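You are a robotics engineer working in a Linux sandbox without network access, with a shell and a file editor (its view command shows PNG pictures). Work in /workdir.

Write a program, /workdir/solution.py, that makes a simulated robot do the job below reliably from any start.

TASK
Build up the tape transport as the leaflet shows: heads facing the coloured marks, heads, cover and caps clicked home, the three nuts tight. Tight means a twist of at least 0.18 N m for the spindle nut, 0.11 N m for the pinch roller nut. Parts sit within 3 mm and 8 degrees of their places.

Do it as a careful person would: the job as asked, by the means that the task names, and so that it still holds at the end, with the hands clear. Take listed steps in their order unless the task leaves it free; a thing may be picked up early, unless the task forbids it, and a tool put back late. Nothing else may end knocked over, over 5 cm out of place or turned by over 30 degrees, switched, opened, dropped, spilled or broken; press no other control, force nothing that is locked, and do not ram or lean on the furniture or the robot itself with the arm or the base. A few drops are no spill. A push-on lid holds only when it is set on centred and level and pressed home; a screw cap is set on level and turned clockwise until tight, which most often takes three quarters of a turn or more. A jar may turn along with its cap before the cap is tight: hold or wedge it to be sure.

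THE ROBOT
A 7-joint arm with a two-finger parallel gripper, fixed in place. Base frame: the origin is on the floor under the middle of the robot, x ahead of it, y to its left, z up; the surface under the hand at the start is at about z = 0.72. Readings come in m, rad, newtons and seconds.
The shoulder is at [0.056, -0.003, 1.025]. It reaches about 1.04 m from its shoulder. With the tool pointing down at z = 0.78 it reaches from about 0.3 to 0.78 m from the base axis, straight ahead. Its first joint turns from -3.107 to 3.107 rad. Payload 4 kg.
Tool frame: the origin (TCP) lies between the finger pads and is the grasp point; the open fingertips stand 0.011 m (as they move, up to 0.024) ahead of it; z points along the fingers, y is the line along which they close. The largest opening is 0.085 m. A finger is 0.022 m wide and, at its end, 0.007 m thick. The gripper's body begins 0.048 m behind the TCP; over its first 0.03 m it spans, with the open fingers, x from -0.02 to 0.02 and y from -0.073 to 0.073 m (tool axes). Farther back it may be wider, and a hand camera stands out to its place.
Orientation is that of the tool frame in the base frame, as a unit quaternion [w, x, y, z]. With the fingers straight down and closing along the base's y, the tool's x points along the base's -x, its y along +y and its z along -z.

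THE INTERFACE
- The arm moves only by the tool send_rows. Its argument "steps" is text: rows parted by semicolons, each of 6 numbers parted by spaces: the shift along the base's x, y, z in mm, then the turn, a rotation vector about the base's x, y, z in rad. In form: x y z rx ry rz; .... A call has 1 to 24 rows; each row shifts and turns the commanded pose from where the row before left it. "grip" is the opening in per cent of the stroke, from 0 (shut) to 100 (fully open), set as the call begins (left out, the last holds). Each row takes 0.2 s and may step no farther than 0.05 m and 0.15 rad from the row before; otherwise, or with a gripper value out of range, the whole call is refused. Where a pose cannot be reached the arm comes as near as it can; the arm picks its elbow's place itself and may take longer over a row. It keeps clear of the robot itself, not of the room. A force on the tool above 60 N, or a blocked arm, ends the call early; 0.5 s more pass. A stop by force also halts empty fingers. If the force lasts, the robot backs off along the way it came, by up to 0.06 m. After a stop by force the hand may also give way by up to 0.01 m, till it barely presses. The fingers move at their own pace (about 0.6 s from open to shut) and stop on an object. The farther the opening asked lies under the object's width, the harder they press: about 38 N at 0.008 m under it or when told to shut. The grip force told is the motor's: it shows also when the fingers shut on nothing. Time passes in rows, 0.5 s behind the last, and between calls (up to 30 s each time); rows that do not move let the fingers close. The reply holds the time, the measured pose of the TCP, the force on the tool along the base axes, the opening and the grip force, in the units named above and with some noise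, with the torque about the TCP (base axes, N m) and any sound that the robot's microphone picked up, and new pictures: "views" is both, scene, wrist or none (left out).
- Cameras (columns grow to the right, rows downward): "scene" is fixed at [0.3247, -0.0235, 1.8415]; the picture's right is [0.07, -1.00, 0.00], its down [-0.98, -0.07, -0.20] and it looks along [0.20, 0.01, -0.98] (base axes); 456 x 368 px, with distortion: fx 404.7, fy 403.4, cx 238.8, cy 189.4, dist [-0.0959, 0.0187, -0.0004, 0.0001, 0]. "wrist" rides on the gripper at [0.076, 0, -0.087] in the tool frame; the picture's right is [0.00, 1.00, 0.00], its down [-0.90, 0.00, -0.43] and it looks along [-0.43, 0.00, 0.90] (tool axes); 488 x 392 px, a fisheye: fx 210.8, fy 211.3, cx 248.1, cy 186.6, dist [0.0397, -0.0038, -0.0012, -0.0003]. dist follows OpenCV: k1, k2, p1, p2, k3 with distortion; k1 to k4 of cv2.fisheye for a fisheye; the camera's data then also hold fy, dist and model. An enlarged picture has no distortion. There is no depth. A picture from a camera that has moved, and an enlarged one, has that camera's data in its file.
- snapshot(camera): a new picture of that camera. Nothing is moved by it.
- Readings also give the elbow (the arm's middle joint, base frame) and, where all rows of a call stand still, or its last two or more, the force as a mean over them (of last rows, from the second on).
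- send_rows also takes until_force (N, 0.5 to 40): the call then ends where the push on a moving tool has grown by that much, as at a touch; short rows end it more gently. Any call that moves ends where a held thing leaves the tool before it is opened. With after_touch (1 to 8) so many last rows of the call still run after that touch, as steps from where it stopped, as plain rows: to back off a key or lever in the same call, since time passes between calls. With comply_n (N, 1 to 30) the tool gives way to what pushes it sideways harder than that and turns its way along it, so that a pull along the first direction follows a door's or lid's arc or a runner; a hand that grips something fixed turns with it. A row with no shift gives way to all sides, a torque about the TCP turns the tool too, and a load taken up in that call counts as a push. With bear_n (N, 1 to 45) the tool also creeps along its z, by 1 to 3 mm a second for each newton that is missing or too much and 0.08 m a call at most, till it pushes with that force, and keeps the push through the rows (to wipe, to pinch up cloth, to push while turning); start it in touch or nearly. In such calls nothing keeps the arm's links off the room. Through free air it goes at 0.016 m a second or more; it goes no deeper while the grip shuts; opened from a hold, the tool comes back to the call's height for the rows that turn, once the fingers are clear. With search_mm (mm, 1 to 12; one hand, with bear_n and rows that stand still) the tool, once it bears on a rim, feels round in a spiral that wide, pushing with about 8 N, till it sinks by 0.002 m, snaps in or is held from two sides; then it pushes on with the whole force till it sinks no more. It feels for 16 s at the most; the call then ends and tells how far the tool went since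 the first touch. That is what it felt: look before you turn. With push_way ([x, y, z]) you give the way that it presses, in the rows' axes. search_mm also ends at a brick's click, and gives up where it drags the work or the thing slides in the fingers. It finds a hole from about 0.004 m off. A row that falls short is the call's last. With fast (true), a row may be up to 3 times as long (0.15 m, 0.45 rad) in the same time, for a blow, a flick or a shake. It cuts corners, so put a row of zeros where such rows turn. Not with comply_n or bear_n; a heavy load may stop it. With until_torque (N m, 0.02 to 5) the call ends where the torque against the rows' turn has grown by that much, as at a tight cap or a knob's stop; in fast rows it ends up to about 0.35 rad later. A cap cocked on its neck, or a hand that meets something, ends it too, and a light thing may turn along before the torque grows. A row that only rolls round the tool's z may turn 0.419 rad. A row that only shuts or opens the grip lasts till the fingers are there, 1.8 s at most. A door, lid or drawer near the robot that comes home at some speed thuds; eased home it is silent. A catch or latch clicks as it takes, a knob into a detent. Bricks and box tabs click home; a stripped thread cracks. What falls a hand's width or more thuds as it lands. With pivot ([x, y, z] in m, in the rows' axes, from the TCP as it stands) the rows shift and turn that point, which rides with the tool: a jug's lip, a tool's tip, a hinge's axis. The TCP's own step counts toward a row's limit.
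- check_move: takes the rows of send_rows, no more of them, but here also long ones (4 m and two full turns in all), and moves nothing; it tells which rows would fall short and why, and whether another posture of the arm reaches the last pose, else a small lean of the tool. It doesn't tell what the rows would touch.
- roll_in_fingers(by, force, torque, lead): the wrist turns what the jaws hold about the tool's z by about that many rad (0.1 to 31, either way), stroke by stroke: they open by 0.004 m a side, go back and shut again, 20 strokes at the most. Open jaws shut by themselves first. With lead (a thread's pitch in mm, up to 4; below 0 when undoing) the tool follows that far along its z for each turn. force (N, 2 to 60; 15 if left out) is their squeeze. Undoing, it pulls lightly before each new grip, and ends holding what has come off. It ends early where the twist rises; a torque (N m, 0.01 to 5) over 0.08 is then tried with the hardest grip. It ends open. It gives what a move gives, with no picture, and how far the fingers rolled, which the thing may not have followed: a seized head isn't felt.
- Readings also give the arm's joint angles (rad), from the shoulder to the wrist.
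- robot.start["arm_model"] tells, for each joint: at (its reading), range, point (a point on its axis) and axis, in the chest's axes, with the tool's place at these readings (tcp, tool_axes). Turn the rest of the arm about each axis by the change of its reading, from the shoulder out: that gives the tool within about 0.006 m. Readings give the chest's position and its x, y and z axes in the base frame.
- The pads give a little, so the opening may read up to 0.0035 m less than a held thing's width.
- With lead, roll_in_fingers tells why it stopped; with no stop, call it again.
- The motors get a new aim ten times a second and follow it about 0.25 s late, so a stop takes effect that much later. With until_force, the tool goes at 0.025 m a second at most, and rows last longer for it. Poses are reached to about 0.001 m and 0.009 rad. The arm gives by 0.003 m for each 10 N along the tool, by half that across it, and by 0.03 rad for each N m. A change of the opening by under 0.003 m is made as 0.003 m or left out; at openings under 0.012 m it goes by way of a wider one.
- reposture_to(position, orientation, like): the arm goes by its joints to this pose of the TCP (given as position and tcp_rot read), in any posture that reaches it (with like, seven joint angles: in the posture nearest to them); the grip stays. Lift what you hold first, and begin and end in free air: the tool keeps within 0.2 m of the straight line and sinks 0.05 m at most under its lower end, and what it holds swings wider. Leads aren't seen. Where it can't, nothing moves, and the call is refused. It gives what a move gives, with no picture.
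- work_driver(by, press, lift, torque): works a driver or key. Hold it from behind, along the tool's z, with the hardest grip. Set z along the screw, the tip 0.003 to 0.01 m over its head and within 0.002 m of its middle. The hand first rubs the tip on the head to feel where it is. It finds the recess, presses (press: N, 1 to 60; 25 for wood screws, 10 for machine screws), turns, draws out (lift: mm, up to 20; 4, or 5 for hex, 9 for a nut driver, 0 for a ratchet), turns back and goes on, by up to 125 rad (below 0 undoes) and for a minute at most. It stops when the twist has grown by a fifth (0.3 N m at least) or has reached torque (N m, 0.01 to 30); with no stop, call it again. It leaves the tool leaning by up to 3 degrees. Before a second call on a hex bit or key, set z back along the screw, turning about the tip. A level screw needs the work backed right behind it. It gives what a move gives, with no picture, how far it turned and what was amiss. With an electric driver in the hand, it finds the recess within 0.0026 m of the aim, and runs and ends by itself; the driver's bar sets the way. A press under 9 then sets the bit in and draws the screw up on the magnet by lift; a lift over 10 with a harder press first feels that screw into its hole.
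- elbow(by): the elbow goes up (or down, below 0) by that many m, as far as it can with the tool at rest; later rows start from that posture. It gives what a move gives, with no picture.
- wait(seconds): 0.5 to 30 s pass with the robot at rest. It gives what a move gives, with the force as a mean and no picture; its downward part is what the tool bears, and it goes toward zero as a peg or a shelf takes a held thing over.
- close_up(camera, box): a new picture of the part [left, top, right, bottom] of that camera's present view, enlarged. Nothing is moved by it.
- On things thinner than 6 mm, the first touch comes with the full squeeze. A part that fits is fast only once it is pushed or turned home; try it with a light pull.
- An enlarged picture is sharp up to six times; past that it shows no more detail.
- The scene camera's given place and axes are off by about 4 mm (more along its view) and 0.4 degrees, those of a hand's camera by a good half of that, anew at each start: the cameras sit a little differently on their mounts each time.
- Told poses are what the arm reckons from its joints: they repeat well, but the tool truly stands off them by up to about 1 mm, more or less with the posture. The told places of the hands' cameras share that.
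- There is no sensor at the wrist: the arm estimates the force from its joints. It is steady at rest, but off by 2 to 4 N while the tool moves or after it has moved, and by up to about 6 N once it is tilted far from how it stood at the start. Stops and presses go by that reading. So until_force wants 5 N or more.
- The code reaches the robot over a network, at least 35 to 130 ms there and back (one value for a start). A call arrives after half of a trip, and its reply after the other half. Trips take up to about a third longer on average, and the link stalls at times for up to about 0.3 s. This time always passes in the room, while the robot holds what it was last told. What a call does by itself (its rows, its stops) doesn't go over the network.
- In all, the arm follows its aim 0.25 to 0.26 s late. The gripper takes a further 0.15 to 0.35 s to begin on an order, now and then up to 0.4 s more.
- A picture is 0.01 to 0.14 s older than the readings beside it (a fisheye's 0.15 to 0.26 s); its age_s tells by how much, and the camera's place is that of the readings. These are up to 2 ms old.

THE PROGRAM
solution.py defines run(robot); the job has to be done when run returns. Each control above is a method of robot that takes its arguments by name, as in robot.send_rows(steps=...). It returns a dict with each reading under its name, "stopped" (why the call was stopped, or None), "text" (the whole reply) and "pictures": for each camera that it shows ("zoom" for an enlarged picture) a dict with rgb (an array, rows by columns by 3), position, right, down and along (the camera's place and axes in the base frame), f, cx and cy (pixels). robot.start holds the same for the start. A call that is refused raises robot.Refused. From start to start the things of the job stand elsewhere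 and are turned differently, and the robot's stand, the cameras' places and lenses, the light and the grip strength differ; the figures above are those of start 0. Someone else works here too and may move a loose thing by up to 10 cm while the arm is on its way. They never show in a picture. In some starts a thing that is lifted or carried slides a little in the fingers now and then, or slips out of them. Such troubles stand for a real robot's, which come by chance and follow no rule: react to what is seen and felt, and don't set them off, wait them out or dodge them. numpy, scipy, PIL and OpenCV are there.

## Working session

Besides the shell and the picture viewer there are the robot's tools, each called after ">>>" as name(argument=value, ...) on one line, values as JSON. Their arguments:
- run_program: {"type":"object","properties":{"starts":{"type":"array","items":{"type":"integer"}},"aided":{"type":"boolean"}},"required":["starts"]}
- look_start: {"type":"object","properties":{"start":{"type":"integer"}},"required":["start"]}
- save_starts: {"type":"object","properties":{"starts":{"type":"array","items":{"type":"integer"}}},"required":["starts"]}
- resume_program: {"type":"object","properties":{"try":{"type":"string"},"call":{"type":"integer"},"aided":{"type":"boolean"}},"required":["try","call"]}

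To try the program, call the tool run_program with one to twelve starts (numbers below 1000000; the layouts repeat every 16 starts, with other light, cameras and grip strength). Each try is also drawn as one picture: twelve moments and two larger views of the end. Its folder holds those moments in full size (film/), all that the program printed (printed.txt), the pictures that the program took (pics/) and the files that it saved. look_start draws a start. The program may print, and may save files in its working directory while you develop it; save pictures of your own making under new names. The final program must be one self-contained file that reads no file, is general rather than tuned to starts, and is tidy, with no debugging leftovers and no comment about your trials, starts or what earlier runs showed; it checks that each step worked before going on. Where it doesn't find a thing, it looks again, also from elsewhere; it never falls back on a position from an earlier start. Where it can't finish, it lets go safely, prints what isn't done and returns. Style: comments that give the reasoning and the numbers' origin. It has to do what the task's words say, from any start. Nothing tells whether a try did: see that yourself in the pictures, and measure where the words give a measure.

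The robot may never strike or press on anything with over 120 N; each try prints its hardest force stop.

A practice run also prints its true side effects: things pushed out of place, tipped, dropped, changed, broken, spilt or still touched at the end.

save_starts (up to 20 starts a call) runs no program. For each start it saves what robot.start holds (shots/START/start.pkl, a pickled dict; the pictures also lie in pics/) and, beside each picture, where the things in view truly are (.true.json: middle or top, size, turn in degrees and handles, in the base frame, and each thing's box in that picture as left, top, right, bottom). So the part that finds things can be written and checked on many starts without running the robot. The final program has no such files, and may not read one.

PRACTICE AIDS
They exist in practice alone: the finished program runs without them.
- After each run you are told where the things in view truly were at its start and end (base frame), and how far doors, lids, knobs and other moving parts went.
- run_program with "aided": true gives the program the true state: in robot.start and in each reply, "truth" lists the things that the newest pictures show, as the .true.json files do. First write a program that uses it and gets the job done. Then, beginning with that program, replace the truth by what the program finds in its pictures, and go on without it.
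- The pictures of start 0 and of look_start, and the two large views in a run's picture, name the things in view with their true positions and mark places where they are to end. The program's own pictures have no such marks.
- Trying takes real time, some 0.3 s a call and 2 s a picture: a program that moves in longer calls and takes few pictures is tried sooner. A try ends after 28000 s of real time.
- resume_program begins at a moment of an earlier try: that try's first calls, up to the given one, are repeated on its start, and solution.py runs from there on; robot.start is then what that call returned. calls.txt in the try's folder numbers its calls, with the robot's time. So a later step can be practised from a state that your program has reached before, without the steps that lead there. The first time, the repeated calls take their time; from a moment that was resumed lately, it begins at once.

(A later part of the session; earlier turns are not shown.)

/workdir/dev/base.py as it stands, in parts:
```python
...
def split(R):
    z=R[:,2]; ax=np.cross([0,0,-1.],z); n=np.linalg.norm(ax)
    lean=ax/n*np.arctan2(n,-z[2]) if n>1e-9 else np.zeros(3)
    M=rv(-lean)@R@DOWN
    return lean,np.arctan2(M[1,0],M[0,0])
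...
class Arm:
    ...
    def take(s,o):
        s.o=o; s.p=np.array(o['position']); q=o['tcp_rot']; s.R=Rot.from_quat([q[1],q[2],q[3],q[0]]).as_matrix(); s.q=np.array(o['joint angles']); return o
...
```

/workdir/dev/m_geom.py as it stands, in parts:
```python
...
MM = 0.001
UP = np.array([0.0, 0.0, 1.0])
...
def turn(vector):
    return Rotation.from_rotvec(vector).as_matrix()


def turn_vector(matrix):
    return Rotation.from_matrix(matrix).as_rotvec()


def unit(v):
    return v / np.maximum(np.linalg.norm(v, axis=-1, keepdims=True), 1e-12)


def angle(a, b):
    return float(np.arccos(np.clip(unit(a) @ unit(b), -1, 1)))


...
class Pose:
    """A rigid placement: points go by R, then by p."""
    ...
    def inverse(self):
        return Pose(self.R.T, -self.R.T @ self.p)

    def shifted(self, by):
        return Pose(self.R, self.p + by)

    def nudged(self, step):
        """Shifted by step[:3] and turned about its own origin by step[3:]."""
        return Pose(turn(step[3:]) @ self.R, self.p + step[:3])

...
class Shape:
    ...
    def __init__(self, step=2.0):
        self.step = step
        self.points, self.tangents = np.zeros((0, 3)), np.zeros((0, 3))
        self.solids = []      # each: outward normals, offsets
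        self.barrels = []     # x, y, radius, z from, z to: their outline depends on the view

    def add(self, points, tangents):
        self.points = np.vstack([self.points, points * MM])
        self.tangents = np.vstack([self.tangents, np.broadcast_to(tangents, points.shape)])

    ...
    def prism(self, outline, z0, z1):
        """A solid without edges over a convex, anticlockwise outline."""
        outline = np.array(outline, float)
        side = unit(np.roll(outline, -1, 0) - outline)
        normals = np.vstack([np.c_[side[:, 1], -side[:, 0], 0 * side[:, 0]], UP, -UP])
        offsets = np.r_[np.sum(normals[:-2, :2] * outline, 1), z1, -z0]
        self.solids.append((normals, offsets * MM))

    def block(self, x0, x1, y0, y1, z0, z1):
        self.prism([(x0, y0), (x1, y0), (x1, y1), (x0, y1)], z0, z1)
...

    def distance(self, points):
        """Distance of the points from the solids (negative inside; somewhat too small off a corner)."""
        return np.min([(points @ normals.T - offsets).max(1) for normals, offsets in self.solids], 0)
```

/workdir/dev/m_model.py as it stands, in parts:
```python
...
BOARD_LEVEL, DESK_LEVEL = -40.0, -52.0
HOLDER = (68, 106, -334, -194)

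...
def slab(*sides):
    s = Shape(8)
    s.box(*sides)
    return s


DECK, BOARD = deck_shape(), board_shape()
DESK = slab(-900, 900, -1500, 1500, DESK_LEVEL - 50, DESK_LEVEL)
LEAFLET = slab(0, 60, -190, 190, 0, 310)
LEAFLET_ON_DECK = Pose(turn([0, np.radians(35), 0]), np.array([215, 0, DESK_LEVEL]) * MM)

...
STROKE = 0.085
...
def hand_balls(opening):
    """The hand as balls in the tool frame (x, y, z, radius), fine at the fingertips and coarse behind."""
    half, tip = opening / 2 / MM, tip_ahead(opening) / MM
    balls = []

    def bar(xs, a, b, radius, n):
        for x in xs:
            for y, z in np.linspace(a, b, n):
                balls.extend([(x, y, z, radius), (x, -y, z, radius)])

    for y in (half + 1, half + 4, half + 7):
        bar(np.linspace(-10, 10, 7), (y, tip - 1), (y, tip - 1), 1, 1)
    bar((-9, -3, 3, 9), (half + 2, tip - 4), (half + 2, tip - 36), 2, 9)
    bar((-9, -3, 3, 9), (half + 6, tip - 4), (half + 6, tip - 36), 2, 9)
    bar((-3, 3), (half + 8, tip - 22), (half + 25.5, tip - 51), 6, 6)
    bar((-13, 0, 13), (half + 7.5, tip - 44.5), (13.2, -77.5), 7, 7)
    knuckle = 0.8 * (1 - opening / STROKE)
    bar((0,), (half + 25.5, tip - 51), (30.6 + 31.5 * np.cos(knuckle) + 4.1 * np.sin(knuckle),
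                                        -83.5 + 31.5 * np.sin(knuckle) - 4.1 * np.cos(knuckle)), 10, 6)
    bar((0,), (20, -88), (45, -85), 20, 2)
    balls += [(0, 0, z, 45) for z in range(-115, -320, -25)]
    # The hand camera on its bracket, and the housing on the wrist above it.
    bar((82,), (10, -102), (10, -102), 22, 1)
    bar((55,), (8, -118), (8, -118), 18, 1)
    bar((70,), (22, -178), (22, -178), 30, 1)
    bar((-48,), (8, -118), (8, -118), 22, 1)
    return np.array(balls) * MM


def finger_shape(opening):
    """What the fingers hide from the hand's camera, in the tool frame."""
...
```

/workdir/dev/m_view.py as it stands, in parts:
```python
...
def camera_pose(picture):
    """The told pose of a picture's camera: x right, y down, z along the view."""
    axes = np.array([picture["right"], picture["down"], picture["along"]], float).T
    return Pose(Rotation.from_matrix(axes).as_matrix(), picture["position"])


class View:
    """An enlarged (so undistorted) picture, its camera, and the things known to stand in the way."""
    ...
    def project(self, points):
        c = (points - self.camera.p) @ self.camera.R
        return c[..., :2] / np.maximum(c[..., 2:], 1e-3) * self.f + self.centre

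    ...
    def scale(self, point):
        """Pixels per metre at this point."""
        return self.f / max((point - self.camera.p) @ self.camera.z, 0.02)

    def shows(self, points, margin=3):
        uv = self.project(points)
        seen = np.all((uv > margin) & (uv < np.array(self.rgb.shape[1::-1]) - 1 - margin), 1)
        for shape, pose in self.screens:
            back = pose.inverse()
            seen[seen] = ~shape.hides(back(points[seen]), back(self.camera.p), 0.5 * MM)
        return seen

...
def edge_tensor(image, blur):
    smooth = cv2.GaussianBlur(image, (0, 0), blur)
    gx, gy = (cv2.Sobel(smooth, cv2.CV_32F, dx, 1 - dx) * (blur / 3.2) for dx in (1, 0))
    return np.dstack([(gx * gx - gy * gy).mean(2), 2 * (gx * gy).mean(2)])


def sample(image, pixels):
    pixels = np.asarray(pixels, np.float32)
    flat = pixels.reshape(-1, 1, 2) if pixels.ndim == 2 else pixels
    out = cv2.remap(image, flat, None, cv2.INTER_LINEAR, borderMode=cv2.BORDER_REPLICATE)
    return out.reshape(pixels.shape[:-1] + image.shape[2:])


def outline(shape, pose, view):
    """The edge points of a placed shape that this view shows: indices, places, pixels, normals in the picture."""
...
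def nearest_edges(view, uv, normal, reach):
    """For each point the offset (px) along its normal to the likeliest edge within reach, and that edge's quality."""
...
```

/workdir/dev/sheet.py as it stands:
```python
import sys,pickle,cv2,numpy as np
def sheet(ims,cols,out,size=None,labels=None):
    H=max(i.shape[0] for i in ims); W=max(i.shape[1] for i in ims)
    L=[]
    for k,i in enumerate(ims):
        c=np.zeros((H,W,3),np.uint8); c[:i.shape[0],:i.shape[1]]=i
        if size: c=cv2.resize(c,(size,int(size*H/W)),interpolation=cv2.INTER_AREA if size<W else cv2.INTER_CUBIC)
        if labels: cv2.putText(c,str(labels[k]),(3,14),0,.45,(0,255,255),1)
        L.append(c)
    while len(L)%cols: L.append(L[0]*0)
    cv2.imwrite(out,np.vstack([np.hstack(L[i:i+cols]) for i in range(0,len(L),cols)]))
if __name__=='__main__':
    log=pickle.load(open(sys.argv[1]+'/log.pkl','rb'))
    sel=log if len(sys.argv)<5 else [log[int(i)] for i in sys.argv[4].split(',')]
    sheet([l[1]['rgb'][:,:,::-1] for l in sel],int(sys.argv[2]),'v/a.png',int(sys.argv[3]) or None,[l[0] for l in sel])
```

View /workdir/v/a.png

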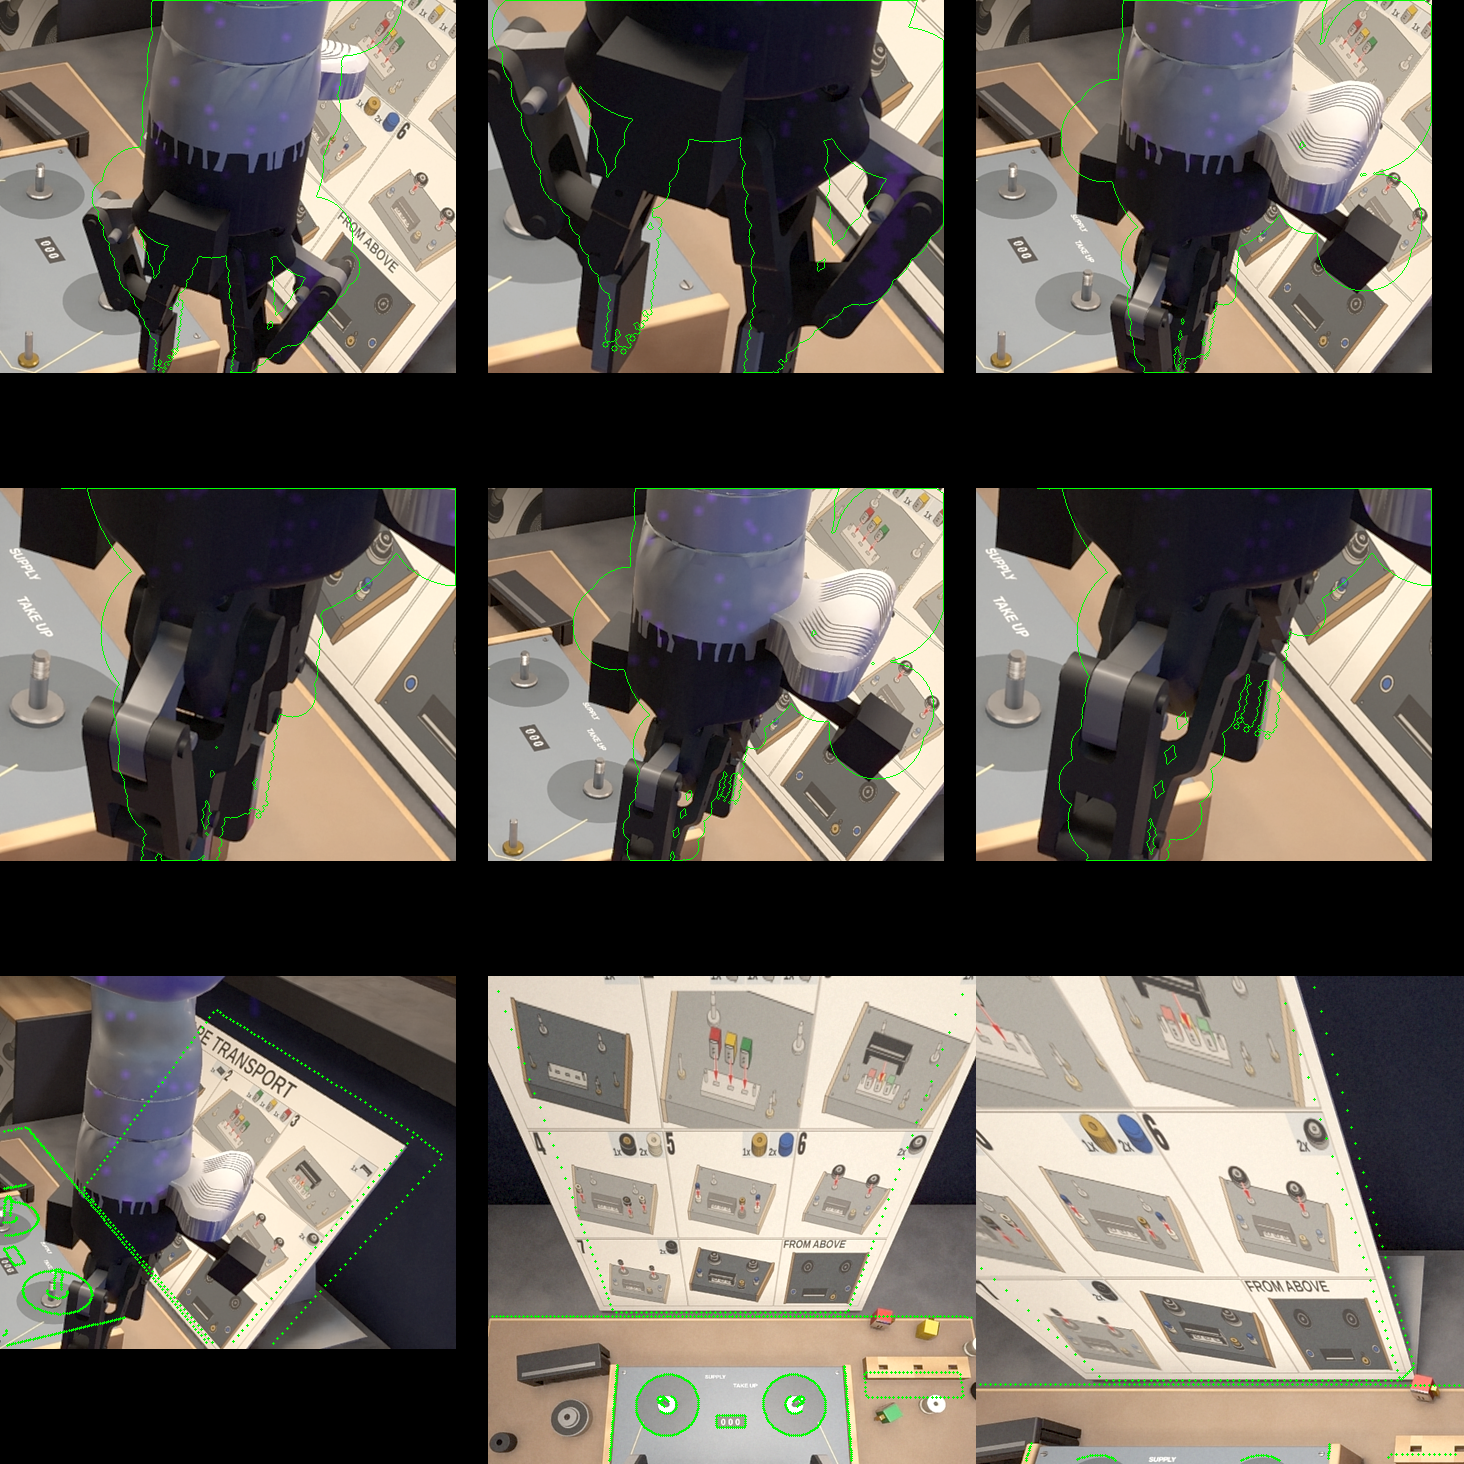

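```bash
cd /workdir/dev; python3 - <<'E'
s=open('m_model.py').read()
s=s.replace("    bar((0,), (half + 25.5, tip - 51), (30.6 + 31.5 * np.cos(knuckle) + 4.1 * np.sin(knuckle),\n                                        -83.5 + 31.5 * np.sin(knuckle) - 4.1 * np.cos(knuckle)), 10, 6)",
"    outer = (30.6 + 31.5 * np.cos(knuckle) + 4.1 * np.sin(knuckle), -83.5 + 31.5 * np.sin(knuckle) - 4.1 * np.cos(knuckle))\n    bar((-7, 7), (half + 25.5, tip - 51), outer, 8, 6)")
s=s.replace("bar((70,), (22, -178), (22, -178), 30, 1)","bar((66,), (22, -168), (22, -168), 28, 1)").replace("bar((-48,), (8, -118), (8, -118), 22, 1)","bar((-44,), (8, -98), (8, -118), 22, 2)")
s=s.replace("HOLDER = (68, 106, -334, -194)","HOLDER = (98, 132, -336, -192)").replace("slab(0, 60, -190, 190, 0, 310)","slab(0, 60, -205, 205, 0, 320)").replace("[215, 0, DESK","[220, 0, DESK")
open('m_model.py','w').write(s)
E
cat > m_arm.py <<'E'
from m_model import *


# ---------------------------------------------------------------- the arm

DOWN = np.diag([-1.0, 1.0, -1.0])
STILL = np.zeros(6)


class Setback(Exception):
    """A step didn't go as planned; the caller looks again and retries."""


class Arm:
    """Moves the tool and tells which poses it can take."""

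    def __init__(self, robot):
        self.robot = robot
        model = robot.start["arm_model"]
        joints = np.array(model["point"])
        self.shoulder = np.array(robot.start["chest position"]) + joints[1] + [0, -joints[1][1], 0]
        self.upper, self.fore, self.hand = np.linalg.norm(np.diff([*joints[1:6:2], model["tcp"]], axis=0), axis=1)
        self.heard = ""
        self.note(robot.start)

    def note(self, reply):
        w, x, y, z = reply["tcp_rot"]
        self.reply = reply
        self.pose = Pose(Rotation.from_quat([x, y, z, w]).as_matrix(), reply["position"])
        self.opening = reply["gripper_width"]
        self.force = np.array(reply.get("mean force", reply["contact_force"]))
        self.heard += reply["text"]
        return reply

    def posture(self, position, direction):
        """For an elbow-up arm with the tool along this direction: the wrist's distance, its bend and its bending axis."""
        span = position - self.hand * direction - self.shoulder
        distance = np.linalg.norm(span, axis=-1, keepdims=True)
        out = span / distance
        dip = np.arccos(np.clip((self.fore ** 2 + distance ** 2 - self.upper ** 2) / (2 * self.fore * distance), -1, 1))
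        forearm = out * np.cos(dip) - unit(UP - out * out[..., 2:]) * np.sin(dip)
        bend = np.arccos(np.clip(np.sum(forearm * direction, -1), -1, 1))
        return distance[..., 0], bend, unit(np.cross(forearm, direction))

    def roll(self, R, position):
        """The last joint's angle in that posture."""
        axis = self.posture(position, R[..., 2])[2]
        return np.arctan2(np.sum(np.cross(axis, R[..., 1]) * R[..., 2], -1), -np.sum(axis * R[..., 1], -1))

    def reaches(self, R, position, spare=0.0):
        """Within reach, with the elbow and the wrist clear of their straight positions and stops (2.04 and 3.05 rad)."""
        distance, bend, _ = self.posture(position, R[..., 2])
        return ((distance < self.upper + self.fore - 0.012 - spare) & (distance > 0.27) & (bend > 0.4) & (bend < 1.9)
                & (np.abs(self.roll(R, position)) < 2.55))

    def rows(self, rows, grip=None, **options):
        """Sends rows (m, rad) in as many calls as it takes, up to the first stop."""
        if grip is not None:
            options["grip"] = float(np.clip(100 * grip / STROKE, 0, 100))
        rows = np.array(rows) * [1000, 1000, 1000, 1, 1, 1]
        for first in range(0, len(rows), 24):
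            steps = "; ".join(" ".join(f"{x:.5f}" for x in row) for row in rows[first:first + 24])
            if self.note(self.robot.send_rows(steps=steps, **options))["stopped"]:
                break
        return self.reply["stopped"]

    def rest(self, rows=2, **options):
        return self.rows([STILL] * rows, **options)

    def follow(self, poses, step=0.035, rest=0, **options):
        """Goes through the poses on straight lines."""
        rows, last = [], self.pose
        for pose in poses:
            row = np.r_[pose.p - last.p, turn_vector(pose.R @ last.R.T)]
            n = int(max(np.linalg.norm(row[:3]) / step, np.linalg.norm(row[3:]) / 0.145)) + 1
            rows += [row / n] * n
            last = pose
        return self.rows(rows + [STILL] * rest, **options)

    def settle(self, pose, within=0.4 * MM, tries=4):
        """The joints stick by about half a millimetre, so small errors are asked for again till they are gone."""
        for _ in range(tries):
            if np.linalg.norm(pose.p - self.pose.p) < within and np.linalg.norm(turn_vector(pose.R @ self.pose.R.T)) < 0.012:
                break
            if self.follow([pose], rest=1):
                raise Setback("the hand was stopped while settling")

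    def between(self, goal):
        """Poses from here to the goal that turn the last joint evenly, so that it never runs into its stop."""
        start = self.pose
        roll = self.roll(start.R, start.p)
        roll += 2 * np.pi * np.round((self.reply["joint angles"][6] - roll) / (2 * np.pi))
        end = self.roll(goal.R, goal.p)
        n = int(max(np.linalg.norm(goal.p - start.p) / 0.03, (abs(end - roll) + angle(start.z, goal.z)) / 0.135)) + 1
        poses = []
        for share in np.arange(1, n) / n:
            position = start.p + share * (goal.p - start.p)
            z = unit(start.z + share * (goal.z - start.z))
            y = -turn(-z * (roll + share * (end - roll))) @ self.posture(position, z)[2]
            poses.append(Pose(np.c_[np.cross(y, z), y, z], position))
        return poses + [goal]
E
cat > m_fit.py <<'E'
from m_arm import *


def refine(shape, pose, views, reaches, trust=(0.01, 0.3)):
    """Pulls a pose onto the edges in the views, searching within each of the reaches (m) in turn.

    trust is how far (m, rad) the first pose may be off; it holds what the pictures leave open.
    """
    first, hold = pose, np.repeat(trust, 3) ** -2.0 if len(trust) == 2 else np.array(trust) ** -2.0
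    for reach in reaches:
        off = np.r_[pose.p - first.p, turn_vector(pose.R @ first.R.T)]
        H, g = np.diag(hold), -hold * off
        for view in views:
            J, miss, weight = edge_terms(shape, pose, view, reach)
            H += J.T @ (J * weight[:, None])
            g += J.T @ (miss * weight)
        pose = pose.nudged(np.linalg.solve(H, g))
    return pose


def edge_terms(shape, pose, view, reach):
    """How each edge point moves across its edge with a nudge of the pose, how far it is off (m), and its weight."""
    _, points, uv, normal = outline(shape, pose, view)
    if not len(points):
        return np.zeros((0, 6)), np.zeros(0), np.zeros(0)
    depth = (points - view.camera.p) @ view.camera.z
    reach_px = max(1.5, reach * view.f / depth.mean())
    offset, quality = nearest_edges(view, uv, normal, reach_px)
    across = np.c_[normal, -np.sum(normal * (uv - view.centre), 1) / view.f] @ view.camera.R.T
    noise = 0.25 * MM + 0.5 * depth / view.f
    weight = quality / (1 + (offset / (0.4 * reach_px)) ** 2) / noise ** 2
    return np.c_[across, np.cross(points - pose.p, across)], offset * depth / view.f, weight


def support(shape, pose, view):
    """For each edge point that should show, how well (0 to 1) the picture has an edge there."""
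    _, _, uv, normal = outline(shape, pose, view)
    if not len(uv):
        return np.zeros(0)
    slack = max(1.0, 0.45 * MM * view.scale(pose.p))
    offset, quality = nearest_edges(view, uv, normal, 1.5 * slack)
    return quality * np.exp(-(offset / slack) ** 2)


def plan_view(view, frame, xs, ys, level):
    """The picture laid onto a level of the frame (rows along x, columns along y), and where it shows that level."""
    grid = frame(np.stack(np.broadcast_arrays(xs[:, None], ys[None, :], level), -1))
    return sample(view.rgb, view.project(grid)), view.shows(grid.reshape(-1, 3)).reshape(grid.shape[:2])


def edge_field(rgb, blur=0.8, spread=0.7):
    """Edge directions with strengths levelled, so that a faint outline counts like a bright one."""
    tensor = edge_tensor(np.log(rgb.astype(np.float32) + 12), blur)
    return cv2.GaussianBlur(tensor / (np.linalg.norm(tensor, axis=2, keepdims=True) + 0.06 ** 2), (0, 0), spread)


def stencil(cells, normal, size):
    """Edge points (in cells, as column and row) drawn as a field like edge_field's."""
    field = np.zeros((size, size, 2), np.float32)
    column, row = np.clip(np.round(cells).astype(int), 0, size - 1).T
    np.add.at(field, (row, column), np.c_[normal[:, 0] ** 2 - normal[:, 1] ** 2, 2 * normal[:, 0] * normal[:, 1]])
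    return field


def spot_deck(view, level):
    """The deck's pose from one wide view, trying every turn of its flat markings at this level."""
    cell, half = 3 * MM, 65
    middle = view.camera.p
    xs, ys = (middle[k] + np.arange(-170, 171) * cell for k in (0, 1))
    rgb, seen = plan_view(view, Pose(), xs, ys, level)
    field = edge_field(rgb) * seen[..., None].astype(np.float32)
    flat = DECK.points[:, 2] < 10 * MM
    found = []
    for yaw in np.radians(np.arange(0, 360, 2)):
        R = turn(UP * yaw)
        points, along = DECK.points[flat] @ R.T, DECK.tangents[flat] @ R.T
        match = cv2.matchTemplate(field, stencil(points[:, 1::-1] / cell + half, along[:, :2] * [-1, 1], 2 * half + 1),
                                  cv2.TM_CCORR)
        _, best, _, (column, row) = cv2.minMaxLoc(match)
        found.append((best, Pose(R, (xs[row + half], ys[column + half], level))))
    return refine(DECK, max(found, key=lambda f: f[0])[1], [view], np.array([6, 4, 3, 2]) * MM, (0.01,) * 3 + (1e-3, 1e-3, 0.1))


def fit_mount(views, deck, reaches):
    """The deck's pose, and how the hand camera truly sits against its told pose, from views with varied hand poses.

    Each view also has six unknowns of its own, as the told poses are off by some tenths of a millimetre.
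    """
    told, mount, own = [view.camera for view in views], Pose(), np.zeros((len(views), 6))
    spread = np.r_[[0.02] * 3, [0.05] * 3, [0.005] * 3, [0.01] * 3, np.tile([0.3 * MM] * 3 + [5e-4] * 3, len(views))]
    for reach in reaches:
        H, g = np.diag(spread ** -2.0), -np.r_[np.zeros(12), own.ravel()] / spread ** 2
        for i, view in enumerate(views):
            view.camera = (told[i] * mount).nudged(own[i])
            J, miss, weight = edge_terms(DECK, deck, view, reach)
            by_camera = -np.c_[J[:, :3], J[:, 3:] + np.cross(deck.p - view.camera.p, J[:, :3])]
            full = np.zeros((len(J), len(g)))
            full[:, :6], full[:, 12 + 6 * i:18 + 6 * i] = J, by_camera
            full[:, 6:12] = np.c_[by_camera[:, :3] @ told[i].R, by_camera[:, 3:] @ told[i].R]
            H += full.T @ (full * weight[:, None])
            g += full.T @ (miss * weight)
        step = np.linalg.solve(H, g)
        deck, mount = deck.nudged(step[:6]), mount.nudged(step[6:12])
        own += step[12:].reshape(-1, 6)
    return deck, mount
E
cat > m_bench.py <<'E'
from m_fit import *


# ---------------------------------------------------------------- the bench: what stands where, moving and looking

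def facing(yaw, lean=(0, 0, 0)):
    """The tool pointing down, turned by yaw and then leant by a rotation vector."""
    return turn(lean) @ turn(UP * yaw) @ DOWN


class Bench:
    def __init__(self, robot):
        self.robot, self.arm = robot, Arm(robot)
        self.lens = robot.start["pictures"]["wrist"]
        self.told_camera = self.arm.pose.inverse() * camera_pose(self.lens)
        self.mount = Pose()
        self.deck = None
        self.parts = []
        self.cords = None

    # -- room to move

    def fixtures(self):
        if self.deck is None:
            return []
        return [(DESK, self.deck), (BOARD, self.deck), (DECK, self.deck), (LEAFLET, self.deck * LEAFLET_ON_DECK)]

    def obstacles(self, but=None):
        return self.fixtures() + [(part.kind.shape, part.pose) for part in self.parts if part is not but]

    def clearance(self, balls, pose, obstacles):
        """The least gap between the balls, placed at this pose, and the obstacles."""
        centres, gap = pose(balls[:, :3]), 1.0
        for shape, place in obstacles:
            gap = min(gap, shape.gap((centres - place.p) @ place.R, balls[:, 3]))
        return gap

    def travel(self, goal, grip=None, load=None, but=None, rest=1):
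        """Goes to a pose in free air, rising over what is in the way by no more than it takes."""
        arm = self.arm
        balls = hand_balls(arm.opening if grip is None else max(grip, arm.opening))
        balls = balls if load is None else np.vstack([balls, load])
        obstacles = self.obstacles(but)
        poses = [arm.pose] + arm.between(goal)
        ends = [self.clearance(balls, pose, obstacles) for pose in (poses[0], poses[-1])]
        lifts = []
        for pose in poses:
            # Loose things stand up to 30 mm high and may have been moved, so the middle of a way is kept above that.
            away = [np.linalg.norm(pose.p - end.p) + 0.1 * np.linalg.norm(turn_vector(pose.R @ end.R.T))
                    for end in (poses[0], poses[-1])]
            wanted = min(0.014, *(gap - MM + 0.3 * d for gap, d in zip(ends, away)))
            lift = 0.0
            if self.deck is not None:
                lowest = np.min(pose(balls[:, :3])[:, 2] - balls[:, 3])
                lift = np.clip(self.deck.p[2] - 0.004 - lowest, 0, min(away))
            while lift < 0.2 and self.clearance(balls, pose.shifted(UP * lift), obstacles) < wanted:
                lift += 0.006
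            lifts.append(lift)
        padded = np.r_[0, lifts, 0]
        lifts = np.max([padded[:-2], padded[1:-1], padded[2:]], 0)
        way = [pose.shifted(UP * lift) for pose, lift in zip(poses, lifts)]
        stopped = arm.follow(way[0 if lifts[0] > 0 else 1:] + ([goal] if lifts[-1] > 0 else []), 0.045, rest, grip=grip)
        if stopped or np.linalg.norm(arm.pose.p - goal.p) > 0.012:
            raise Setback(f"the hand didn't arrive ({stopped})")

    # -- looking

    def look(self, point, radius):
        """An enlarged picture from the hand's camera of what lies within the radius of a point."""
        lens = self.lens
        c = (self.arm.pose * self.told_camera).inverse()(point)
        corners = (c[:2] + radius * np.array([[-1, -1], [1, -1], [1, 1], [-1, 1]])) / max(c[2], 0.03)
        r = np.linalg.norm(corners, axis=1, keepdims=True)
        theta = np.arctan(r)
        bent = theta * (1 + sum(k * theta ** (2 * i + 2) for i, k in enumerate(lens["dist"][:4])))
        uv = corners / r * bent * [lens["f"], lens["fy"]] + [lens["cx"], lens["cy"]]
        uv = np.clip(uv, 0, lens["rgb"].shape[1::-1])
        box = [int(v) for v in np.r_[np.floor(uv.min(0)), np.ceil(uv.max(0))]]
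        picture = self.robot.close_up(camera="wrist", box=box)["pictures"]["zoom"]
        told = camera_pose(picture)
        view = View(picture, told * self.mount)
        view.tool = told * self.told_camera.inverse()
        view.screens = [(finger_shape(self.arm.opening), view.tool)]
        return view

    def vantage(self, point, eye, within=0.45):
        """A hand pose that has the camera at the eye and the point in free view within this angle of its axis, or None."""
        arm, outward = self.arm, unit(np.cross(eye, UP))
        turns = np.array([facing(yaw, outward * lean) for lean in np.radians([0, 15, 30, 45, -15])
                          for yaw in np.radians(np.arange(0, 360, 15))])
        places = eye - turns @ self.told_camera.p
        sight = unit(point - eye) @ turns
        # The fingers come into view 25 degrees from the tool's axis, on the side away from the camera.
        fine = arm.reaches(turns, places, 0.005) & (sight @ self.told_camera.z > np.cos(within)) & (sight[:, 0] > -0.35)
        cost = np.abs(arm.roll(turns, places) - arm.reply["joint angles"][6]) + 2 * np.linalg.norm(turns[:, :, 2] - arm.pose.z, axis=1)
        balls, obstacles = hand_balls(STROKE), self.obstacles()
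        for i in sorted(np.flatnonzero(fine), key=lambda i: cost[i])[:12]:
            if self.clearance(balls, Pose(turns[i], places[i]), obstacles) > 0.02:
                return Pose(turns[i], places[i])
        return None

    def look_from(self, point, offset, radius, grip=None):
        """Looks at a point from this offset, or from as near to it as the arm gets."""
        inward = -unit(point * [1, 1, 0])
        for pull in np.arange(0, 0.3, 0.02):
            pose = self.vantage(point, point + offset + pull * inward, 0.6)
            if pose is not None:
                self.travel(pose, grip, rest=2)
                view = self.look(point, radius)
                view.screens += self.fixtures()[2:]
                return view
        raise Setback("no place to look from")

    def find_deck(self):
        """Finds the deck from high up, then measures it and the camera's mount from five hand poses."""
        level = 0.772   # the desk is told to be at about 0.72; the plate lies 52 mm above it
        for y in (0.05, 0.3, -0.2):
            view = self.look_from(np.array([0.55, y, level]), np.array([-0.03, 0, 0.36]), 0.33, STROKE)
            deck = spot_deck(view, level)
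            if support(DECK, deck, view).mean() > 0.4:
                break
        else:
            raise Setback("the deck isn't in sight")
        self.deck, views = deck, []
        middle = deck(np.array([-25, 0, 0]) * MM)
        bearing = np.arctan2(middle[1], middle[0])
        # Half turns of the hand show the mount's error across the tool, opposite leans its error along it.
        for yaw, lean in np.radians([(90, -20), (90, 25), (180, 25), (270, 25), (270, -20)]):
            R = facing(bearing + yaw) @ turn([0, lean, 0])
            sight = R @ unit(self.told_camera.z + [0.2, 0, 0])
            self.travel(Pose(R, middle - 0.22 * sight - R @ self.told_camera.p), STROKE, rest=3)
            views.append(self.look(middle, 0.115))
        self.deck, self.mount = fit_mount(views, deck, np.array([5, 4, 3, 2, 1.5, 1, 0.7, 0.5]) * MM)
        if min(support(DECK, self.deck, view).mean() for view in views) < 0.4:
            raise Setback("the deck doesn't match its pictures")

    def overview(self, stations):
        """Views from above of the desk around these places (deck frame, mm)."""
        return [self.look_from(self.deck(np.array([x, y, BOARD_LEVEL]) * MM), np.array([-0.02, 0, 0.33]), 0.19, 0.012)
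                for x, y in stations]

    def close_views(self, point, radius):
        """Three views of a thing, from directions some 30 degrees apart."""
        out = unit(point * [1, 1, 0])
        side = np.cross(UP, out)
        height = 0.17 + radius
        offsets = [height * (UP + 0.3 * side - 0.1 * out), height * (UP - 0.5 * out), height * (UP - 0.3 * side - 0.1 * out)]
        if (self.arm.pose.p - point) @ side < 0:
            offsets.reverse()
        return [self.look_from(point, offset, radius + 0.025, 0.06) for offset in offsets]


STATIONS = [(x, y) for k, y in enumerate(range(-400, 401, 200)) for x in (-200, -20, 160)[::(-1) ** k]]
E
python3 - <<'E'
s=open('m_geom.py').read()
i=s.index('    def distance(self')
s=s[:i]+'''    def gap(self, centres, radii):
        """The least gap between balls and the solids (somewhat too small off a corner)."""
        least = 1.0
        for (normals, offsets), (low, high) in zip(self.solids, self.bounds):
            rough = np.linalg.norm(np.maximum(0, np.maximum(low - centres, centres - high)), axis=1)
            near = rough - radii < min(least, 0.04)
            if near.any():
                distance = (centres[near] @ normals.T - offsets).max(1)
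                least = min(least, np.min(np.where(distance > 0, np.maximum(distance, rough[near]), distance) - radii[near]))
        return min(least, 0.04)
'''
s=s.replace("        self.barrels = []  ","        self.bounds = []      # each solid's least and greatest corner\n        self.barrels = []  ")
s=s.replace("        self.solids.append((normals, offsets * MM))\n","        self.solids.append((normals, offsets * MM))\n        self.bounds.append((np.r_[outline.min(0), z0] * MM, np.r_[outline.max(0), z1] * MM))\n")
open('m_geom.py','w').write(s)
E
cat > tap.py <<'E'
"""dev wrapper around the robot: logs calls to log.txt, keeps truth"""
import time,numpy as np
SKIP=('time','position','tcp_rot','contact_force','wrist_torque','gripper_width','grasp_force','joint angles','elbow','chest position','chest axes',"joints allow a turn about the tool's z of",'mean force','mean torque')
class Tap:
    def __init__(s,robot):
        s._r=robot; s.start=robot.start; s.Refused=robot.Refused; s.f=open('log.txt','w',buffering=1); s.n=0; s.t0=time.time(); s.truth=robot.start.get('truth'); s.last=time.time()
    def say(s,*a): print('#',*a,file=s.f)
    def __getattr__(s,name):
        def call(**k):
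            t=time.time(); o=getattr(s._r,name)(**k); s.n+=1
            if o.get('truth'): s.truth=o['truth']
            kk={a:(round(b,2) if isinstance(b,float) else b) for a,b in k.items() if a!='steps'}
            if 'steps' in k:
                R=np.array([[float(x) for x in r.split()] for r in k['steps'].split(';')]); kk['n']=len(R); kk['d']=R.sum(0).round(2).tolist()
            m=f"{s.n} [{t-s.t0:.0f}s cpu{t-s.last:.1f}] {name} {kk}"
            if 'position' in o: m+=f" -> {o['position']} F{o['contact_force']} w{o['gripper_width']} g{o['grasp_force']} j7={o['joint angles'][6]} "+' | '.join(l for l in o['text'].split('\n') if l.split(':')[0] not in SKIP)
            print(m,file=s.f); s.last=time.time(); return o
        return call
E
cd ..; cat > solution.py <<'E'
import sys; sys.path.insert(0,'/workdir/dev')
from m_bench import *
from tap import Tap
import pickle
def run(robot):
    robot=Tap(robot); b=Bench(robot)
    T={}
    def keep():
        for t in robot.truth: T.setdefault((t['name'],tuple(np.round(t['centre'],2))),t)
    keep()
    b.find_deck()
    print(b.deck.p.round(4),turn_vector(b.deck.R).round(4),b.mount.p.round(4))
    ov=[]
    for st in STATIONS: ov+=b.overview([st]); keep()
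    close=[]
    for t in sorted(T.values(),key=lambda t:t['centre'][1]):
        if not any(k in t['name'] for k in ('head','roller','nut','reel')): continue
        close.append((t,b.close_views(np.array(t['centre']),t['size'][0]*.55)))
    for v in ov+[v for t,vs in close for v in vs]: v.tensors={}
    pickle.dump(dict(deck=b.deck,mount=b.mount,ov=ov,close=close,truth=list(T.values())),open('data.pkl','wb'))
E
```

```text
(no output)
```

>>> run_program(starts=[1], aided=true)

```text
start 1: the program ran to its end; ended at 189 s after 128 calls; force stops 0; side effects: none; picture: runs/008_start1/film.png
truly, at the start (base frame, m): reel table middle [0.734, 0.038, 0.74], turned 130.0 degrees; guide roller middle [0.603, -0.37, 0.74], turned -90.0 degrees; reel table middle [0.59, 0.108, 0.74], turned -48.0 degrees; guide roller middle [0.491, -0.55, 0.741], turned 60.0 degrees; pinch roller middle [0.765, -0.549, 0.736], turned 13.0 degrees; erase head middle [0.644, -0.359, 0.741], turned -166.0 degrees; record head middle [0.578, -0.549, 0.736], turned -90.0 degrees; play head middle [0.732, -0.364, 0.741], turned -155.0 degrees; head cover middle [0.73, 0.156, 0.746], turned -9.0 degrees; spindle nut middle [0.445, 0.08, 0.734], turned 74.0 degrees; roller cap middle [0.457, -0.367, 0.738], turned 7.0 degrees; spindle nut middle [0.482, 0.175, 0.738], turned -160.0 degrees; roller cap middle [0.529, -0.405, 0.738], turned -110.0 degrees; pinch roller nut middle [0.482, -0.493, 0.738], turned 106.0 degrees; tape transport middle [0.573, -0.16, 0.767], turned -90.0 degrees; brown work board middle [0.613, -0.16, 0.731], turned -90.0 degrees
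truly, at the end (base frame, m): reel table middle [0.734, 0.038, 0.74], turned 130.0 degrees; guide roller middle [0.603, -0.37, 0.74], turned -90.0 degrees; reel table middle [0.59, 0.108, 0.74], turned -48.0 degrees; guide roller middle [0.491, -0.55, 0.741], turned 60.0 degrees; pinch roller middle [0.765, -0.549, 0.736], turned 13.0 degrees; erase head middle [0.644, -0.359, 0.741], turned -166.0 degrees; record head middle [0.578, -0.549, 0.736], turned -90.0 degrees; play head middle [0.732, -0.364, 0.741], turned -155.0 degrees; head cover middle [0.73, 0.156, 0.746], turned -9.0 degrees; spindle nut middle [0.445, 0.08, 0.734], turned 74.0 degrees; roller cap middle [0.457, -0.367, 0.738], turned 7.0 degrees; spindle nut middle [0.482, 0.175, 0.738], turned -160.0 degrees; roller cap middle [0.529, -0.405, 0.738], turned -110.0 degrees; pinch roller nut middle [0.482, -0.493, 0.738], turned 106.0 degrees; tape transport middle [0.573, -0.16, 0.767], turned -90.0 degrees; brown work board middle [0.613, -0.16, 0.731], turned -90.0 degrees
[ 0.5717 -0.1613  0.772 ] [ 0.0002  0.002  -0.0038] [ 0.0009 -0.0001 -0.004 ]
```

```bash
cd /workdir; tail -3 runs/008_start1/log.txt | cut -c1-200
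cp solution.py dev/collect.py; cd dev; cat > t_mosaic.py <<'E'
import sys
from measure import *
from m_bench import *
d=pickle.load(open(sys.argv[1]+'/data.pkl','rb'))
xs=np.arange(330,-380,-1)*MM; ys=np.arange(600,-600,-1)*MM
acc=0;W=0
for v in d['ov']:
    rgb,seen=plan_view(v,d['deck'],xs,ys,-.04)
    c=d['deck'].inverse()(v.camera.p); w=seen*np.exp(-((xs[:,None]-c[0])**2+(ys[None]-c[1])**2)/.04**2)+seen*1e-30
    acc=acc+rgb*w[...,None]; W=W+w
im=(acc/np.maximum(W,1e-40)[...,None]).astype('u1')[:,:,::-1].copy()
x0,x1,y0,y1=HOLDER; cv2.rectangle(im,(600-y0,330-x0),(600-y1,330-x1),(0,255,0)); cv2.rectangle(im,(220,130),(980,450),(0,255,0))
ims=[v.rgb[:,:,::-1] for t,vs in d['close'] if t['tilt'] not in (0,90) for v in vs][:12]
sheet(ims,6,'/workdir/v/b.png',200)
cv2.imwrite('/workdir/v/a.png',np.vstack([im,cv2.imread('/workdir/v/b.png')]))
E
python3 t_mosaic.py ../runs/008_start1
```

```text
126 [96s cpu0.0] close_up {'camera': 'wrist', 'box': [118, 87, 200, 175]}
127 [97s cpu0.0] send_rows {'grip': 70.59, 'n': 7, 'd': [125.62, -37.2, 0.25, -0.0, 0.0, -0.53]} -> [0.521, 0.1822, 0.8363] F[0.4, -0.8, -1.0] w0.0604 g0.1 j7=-2.601 
128 [97s cpu0.0] close_up {'camera': 'wrist', 'box': [236, 106, 324, 194]}
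```

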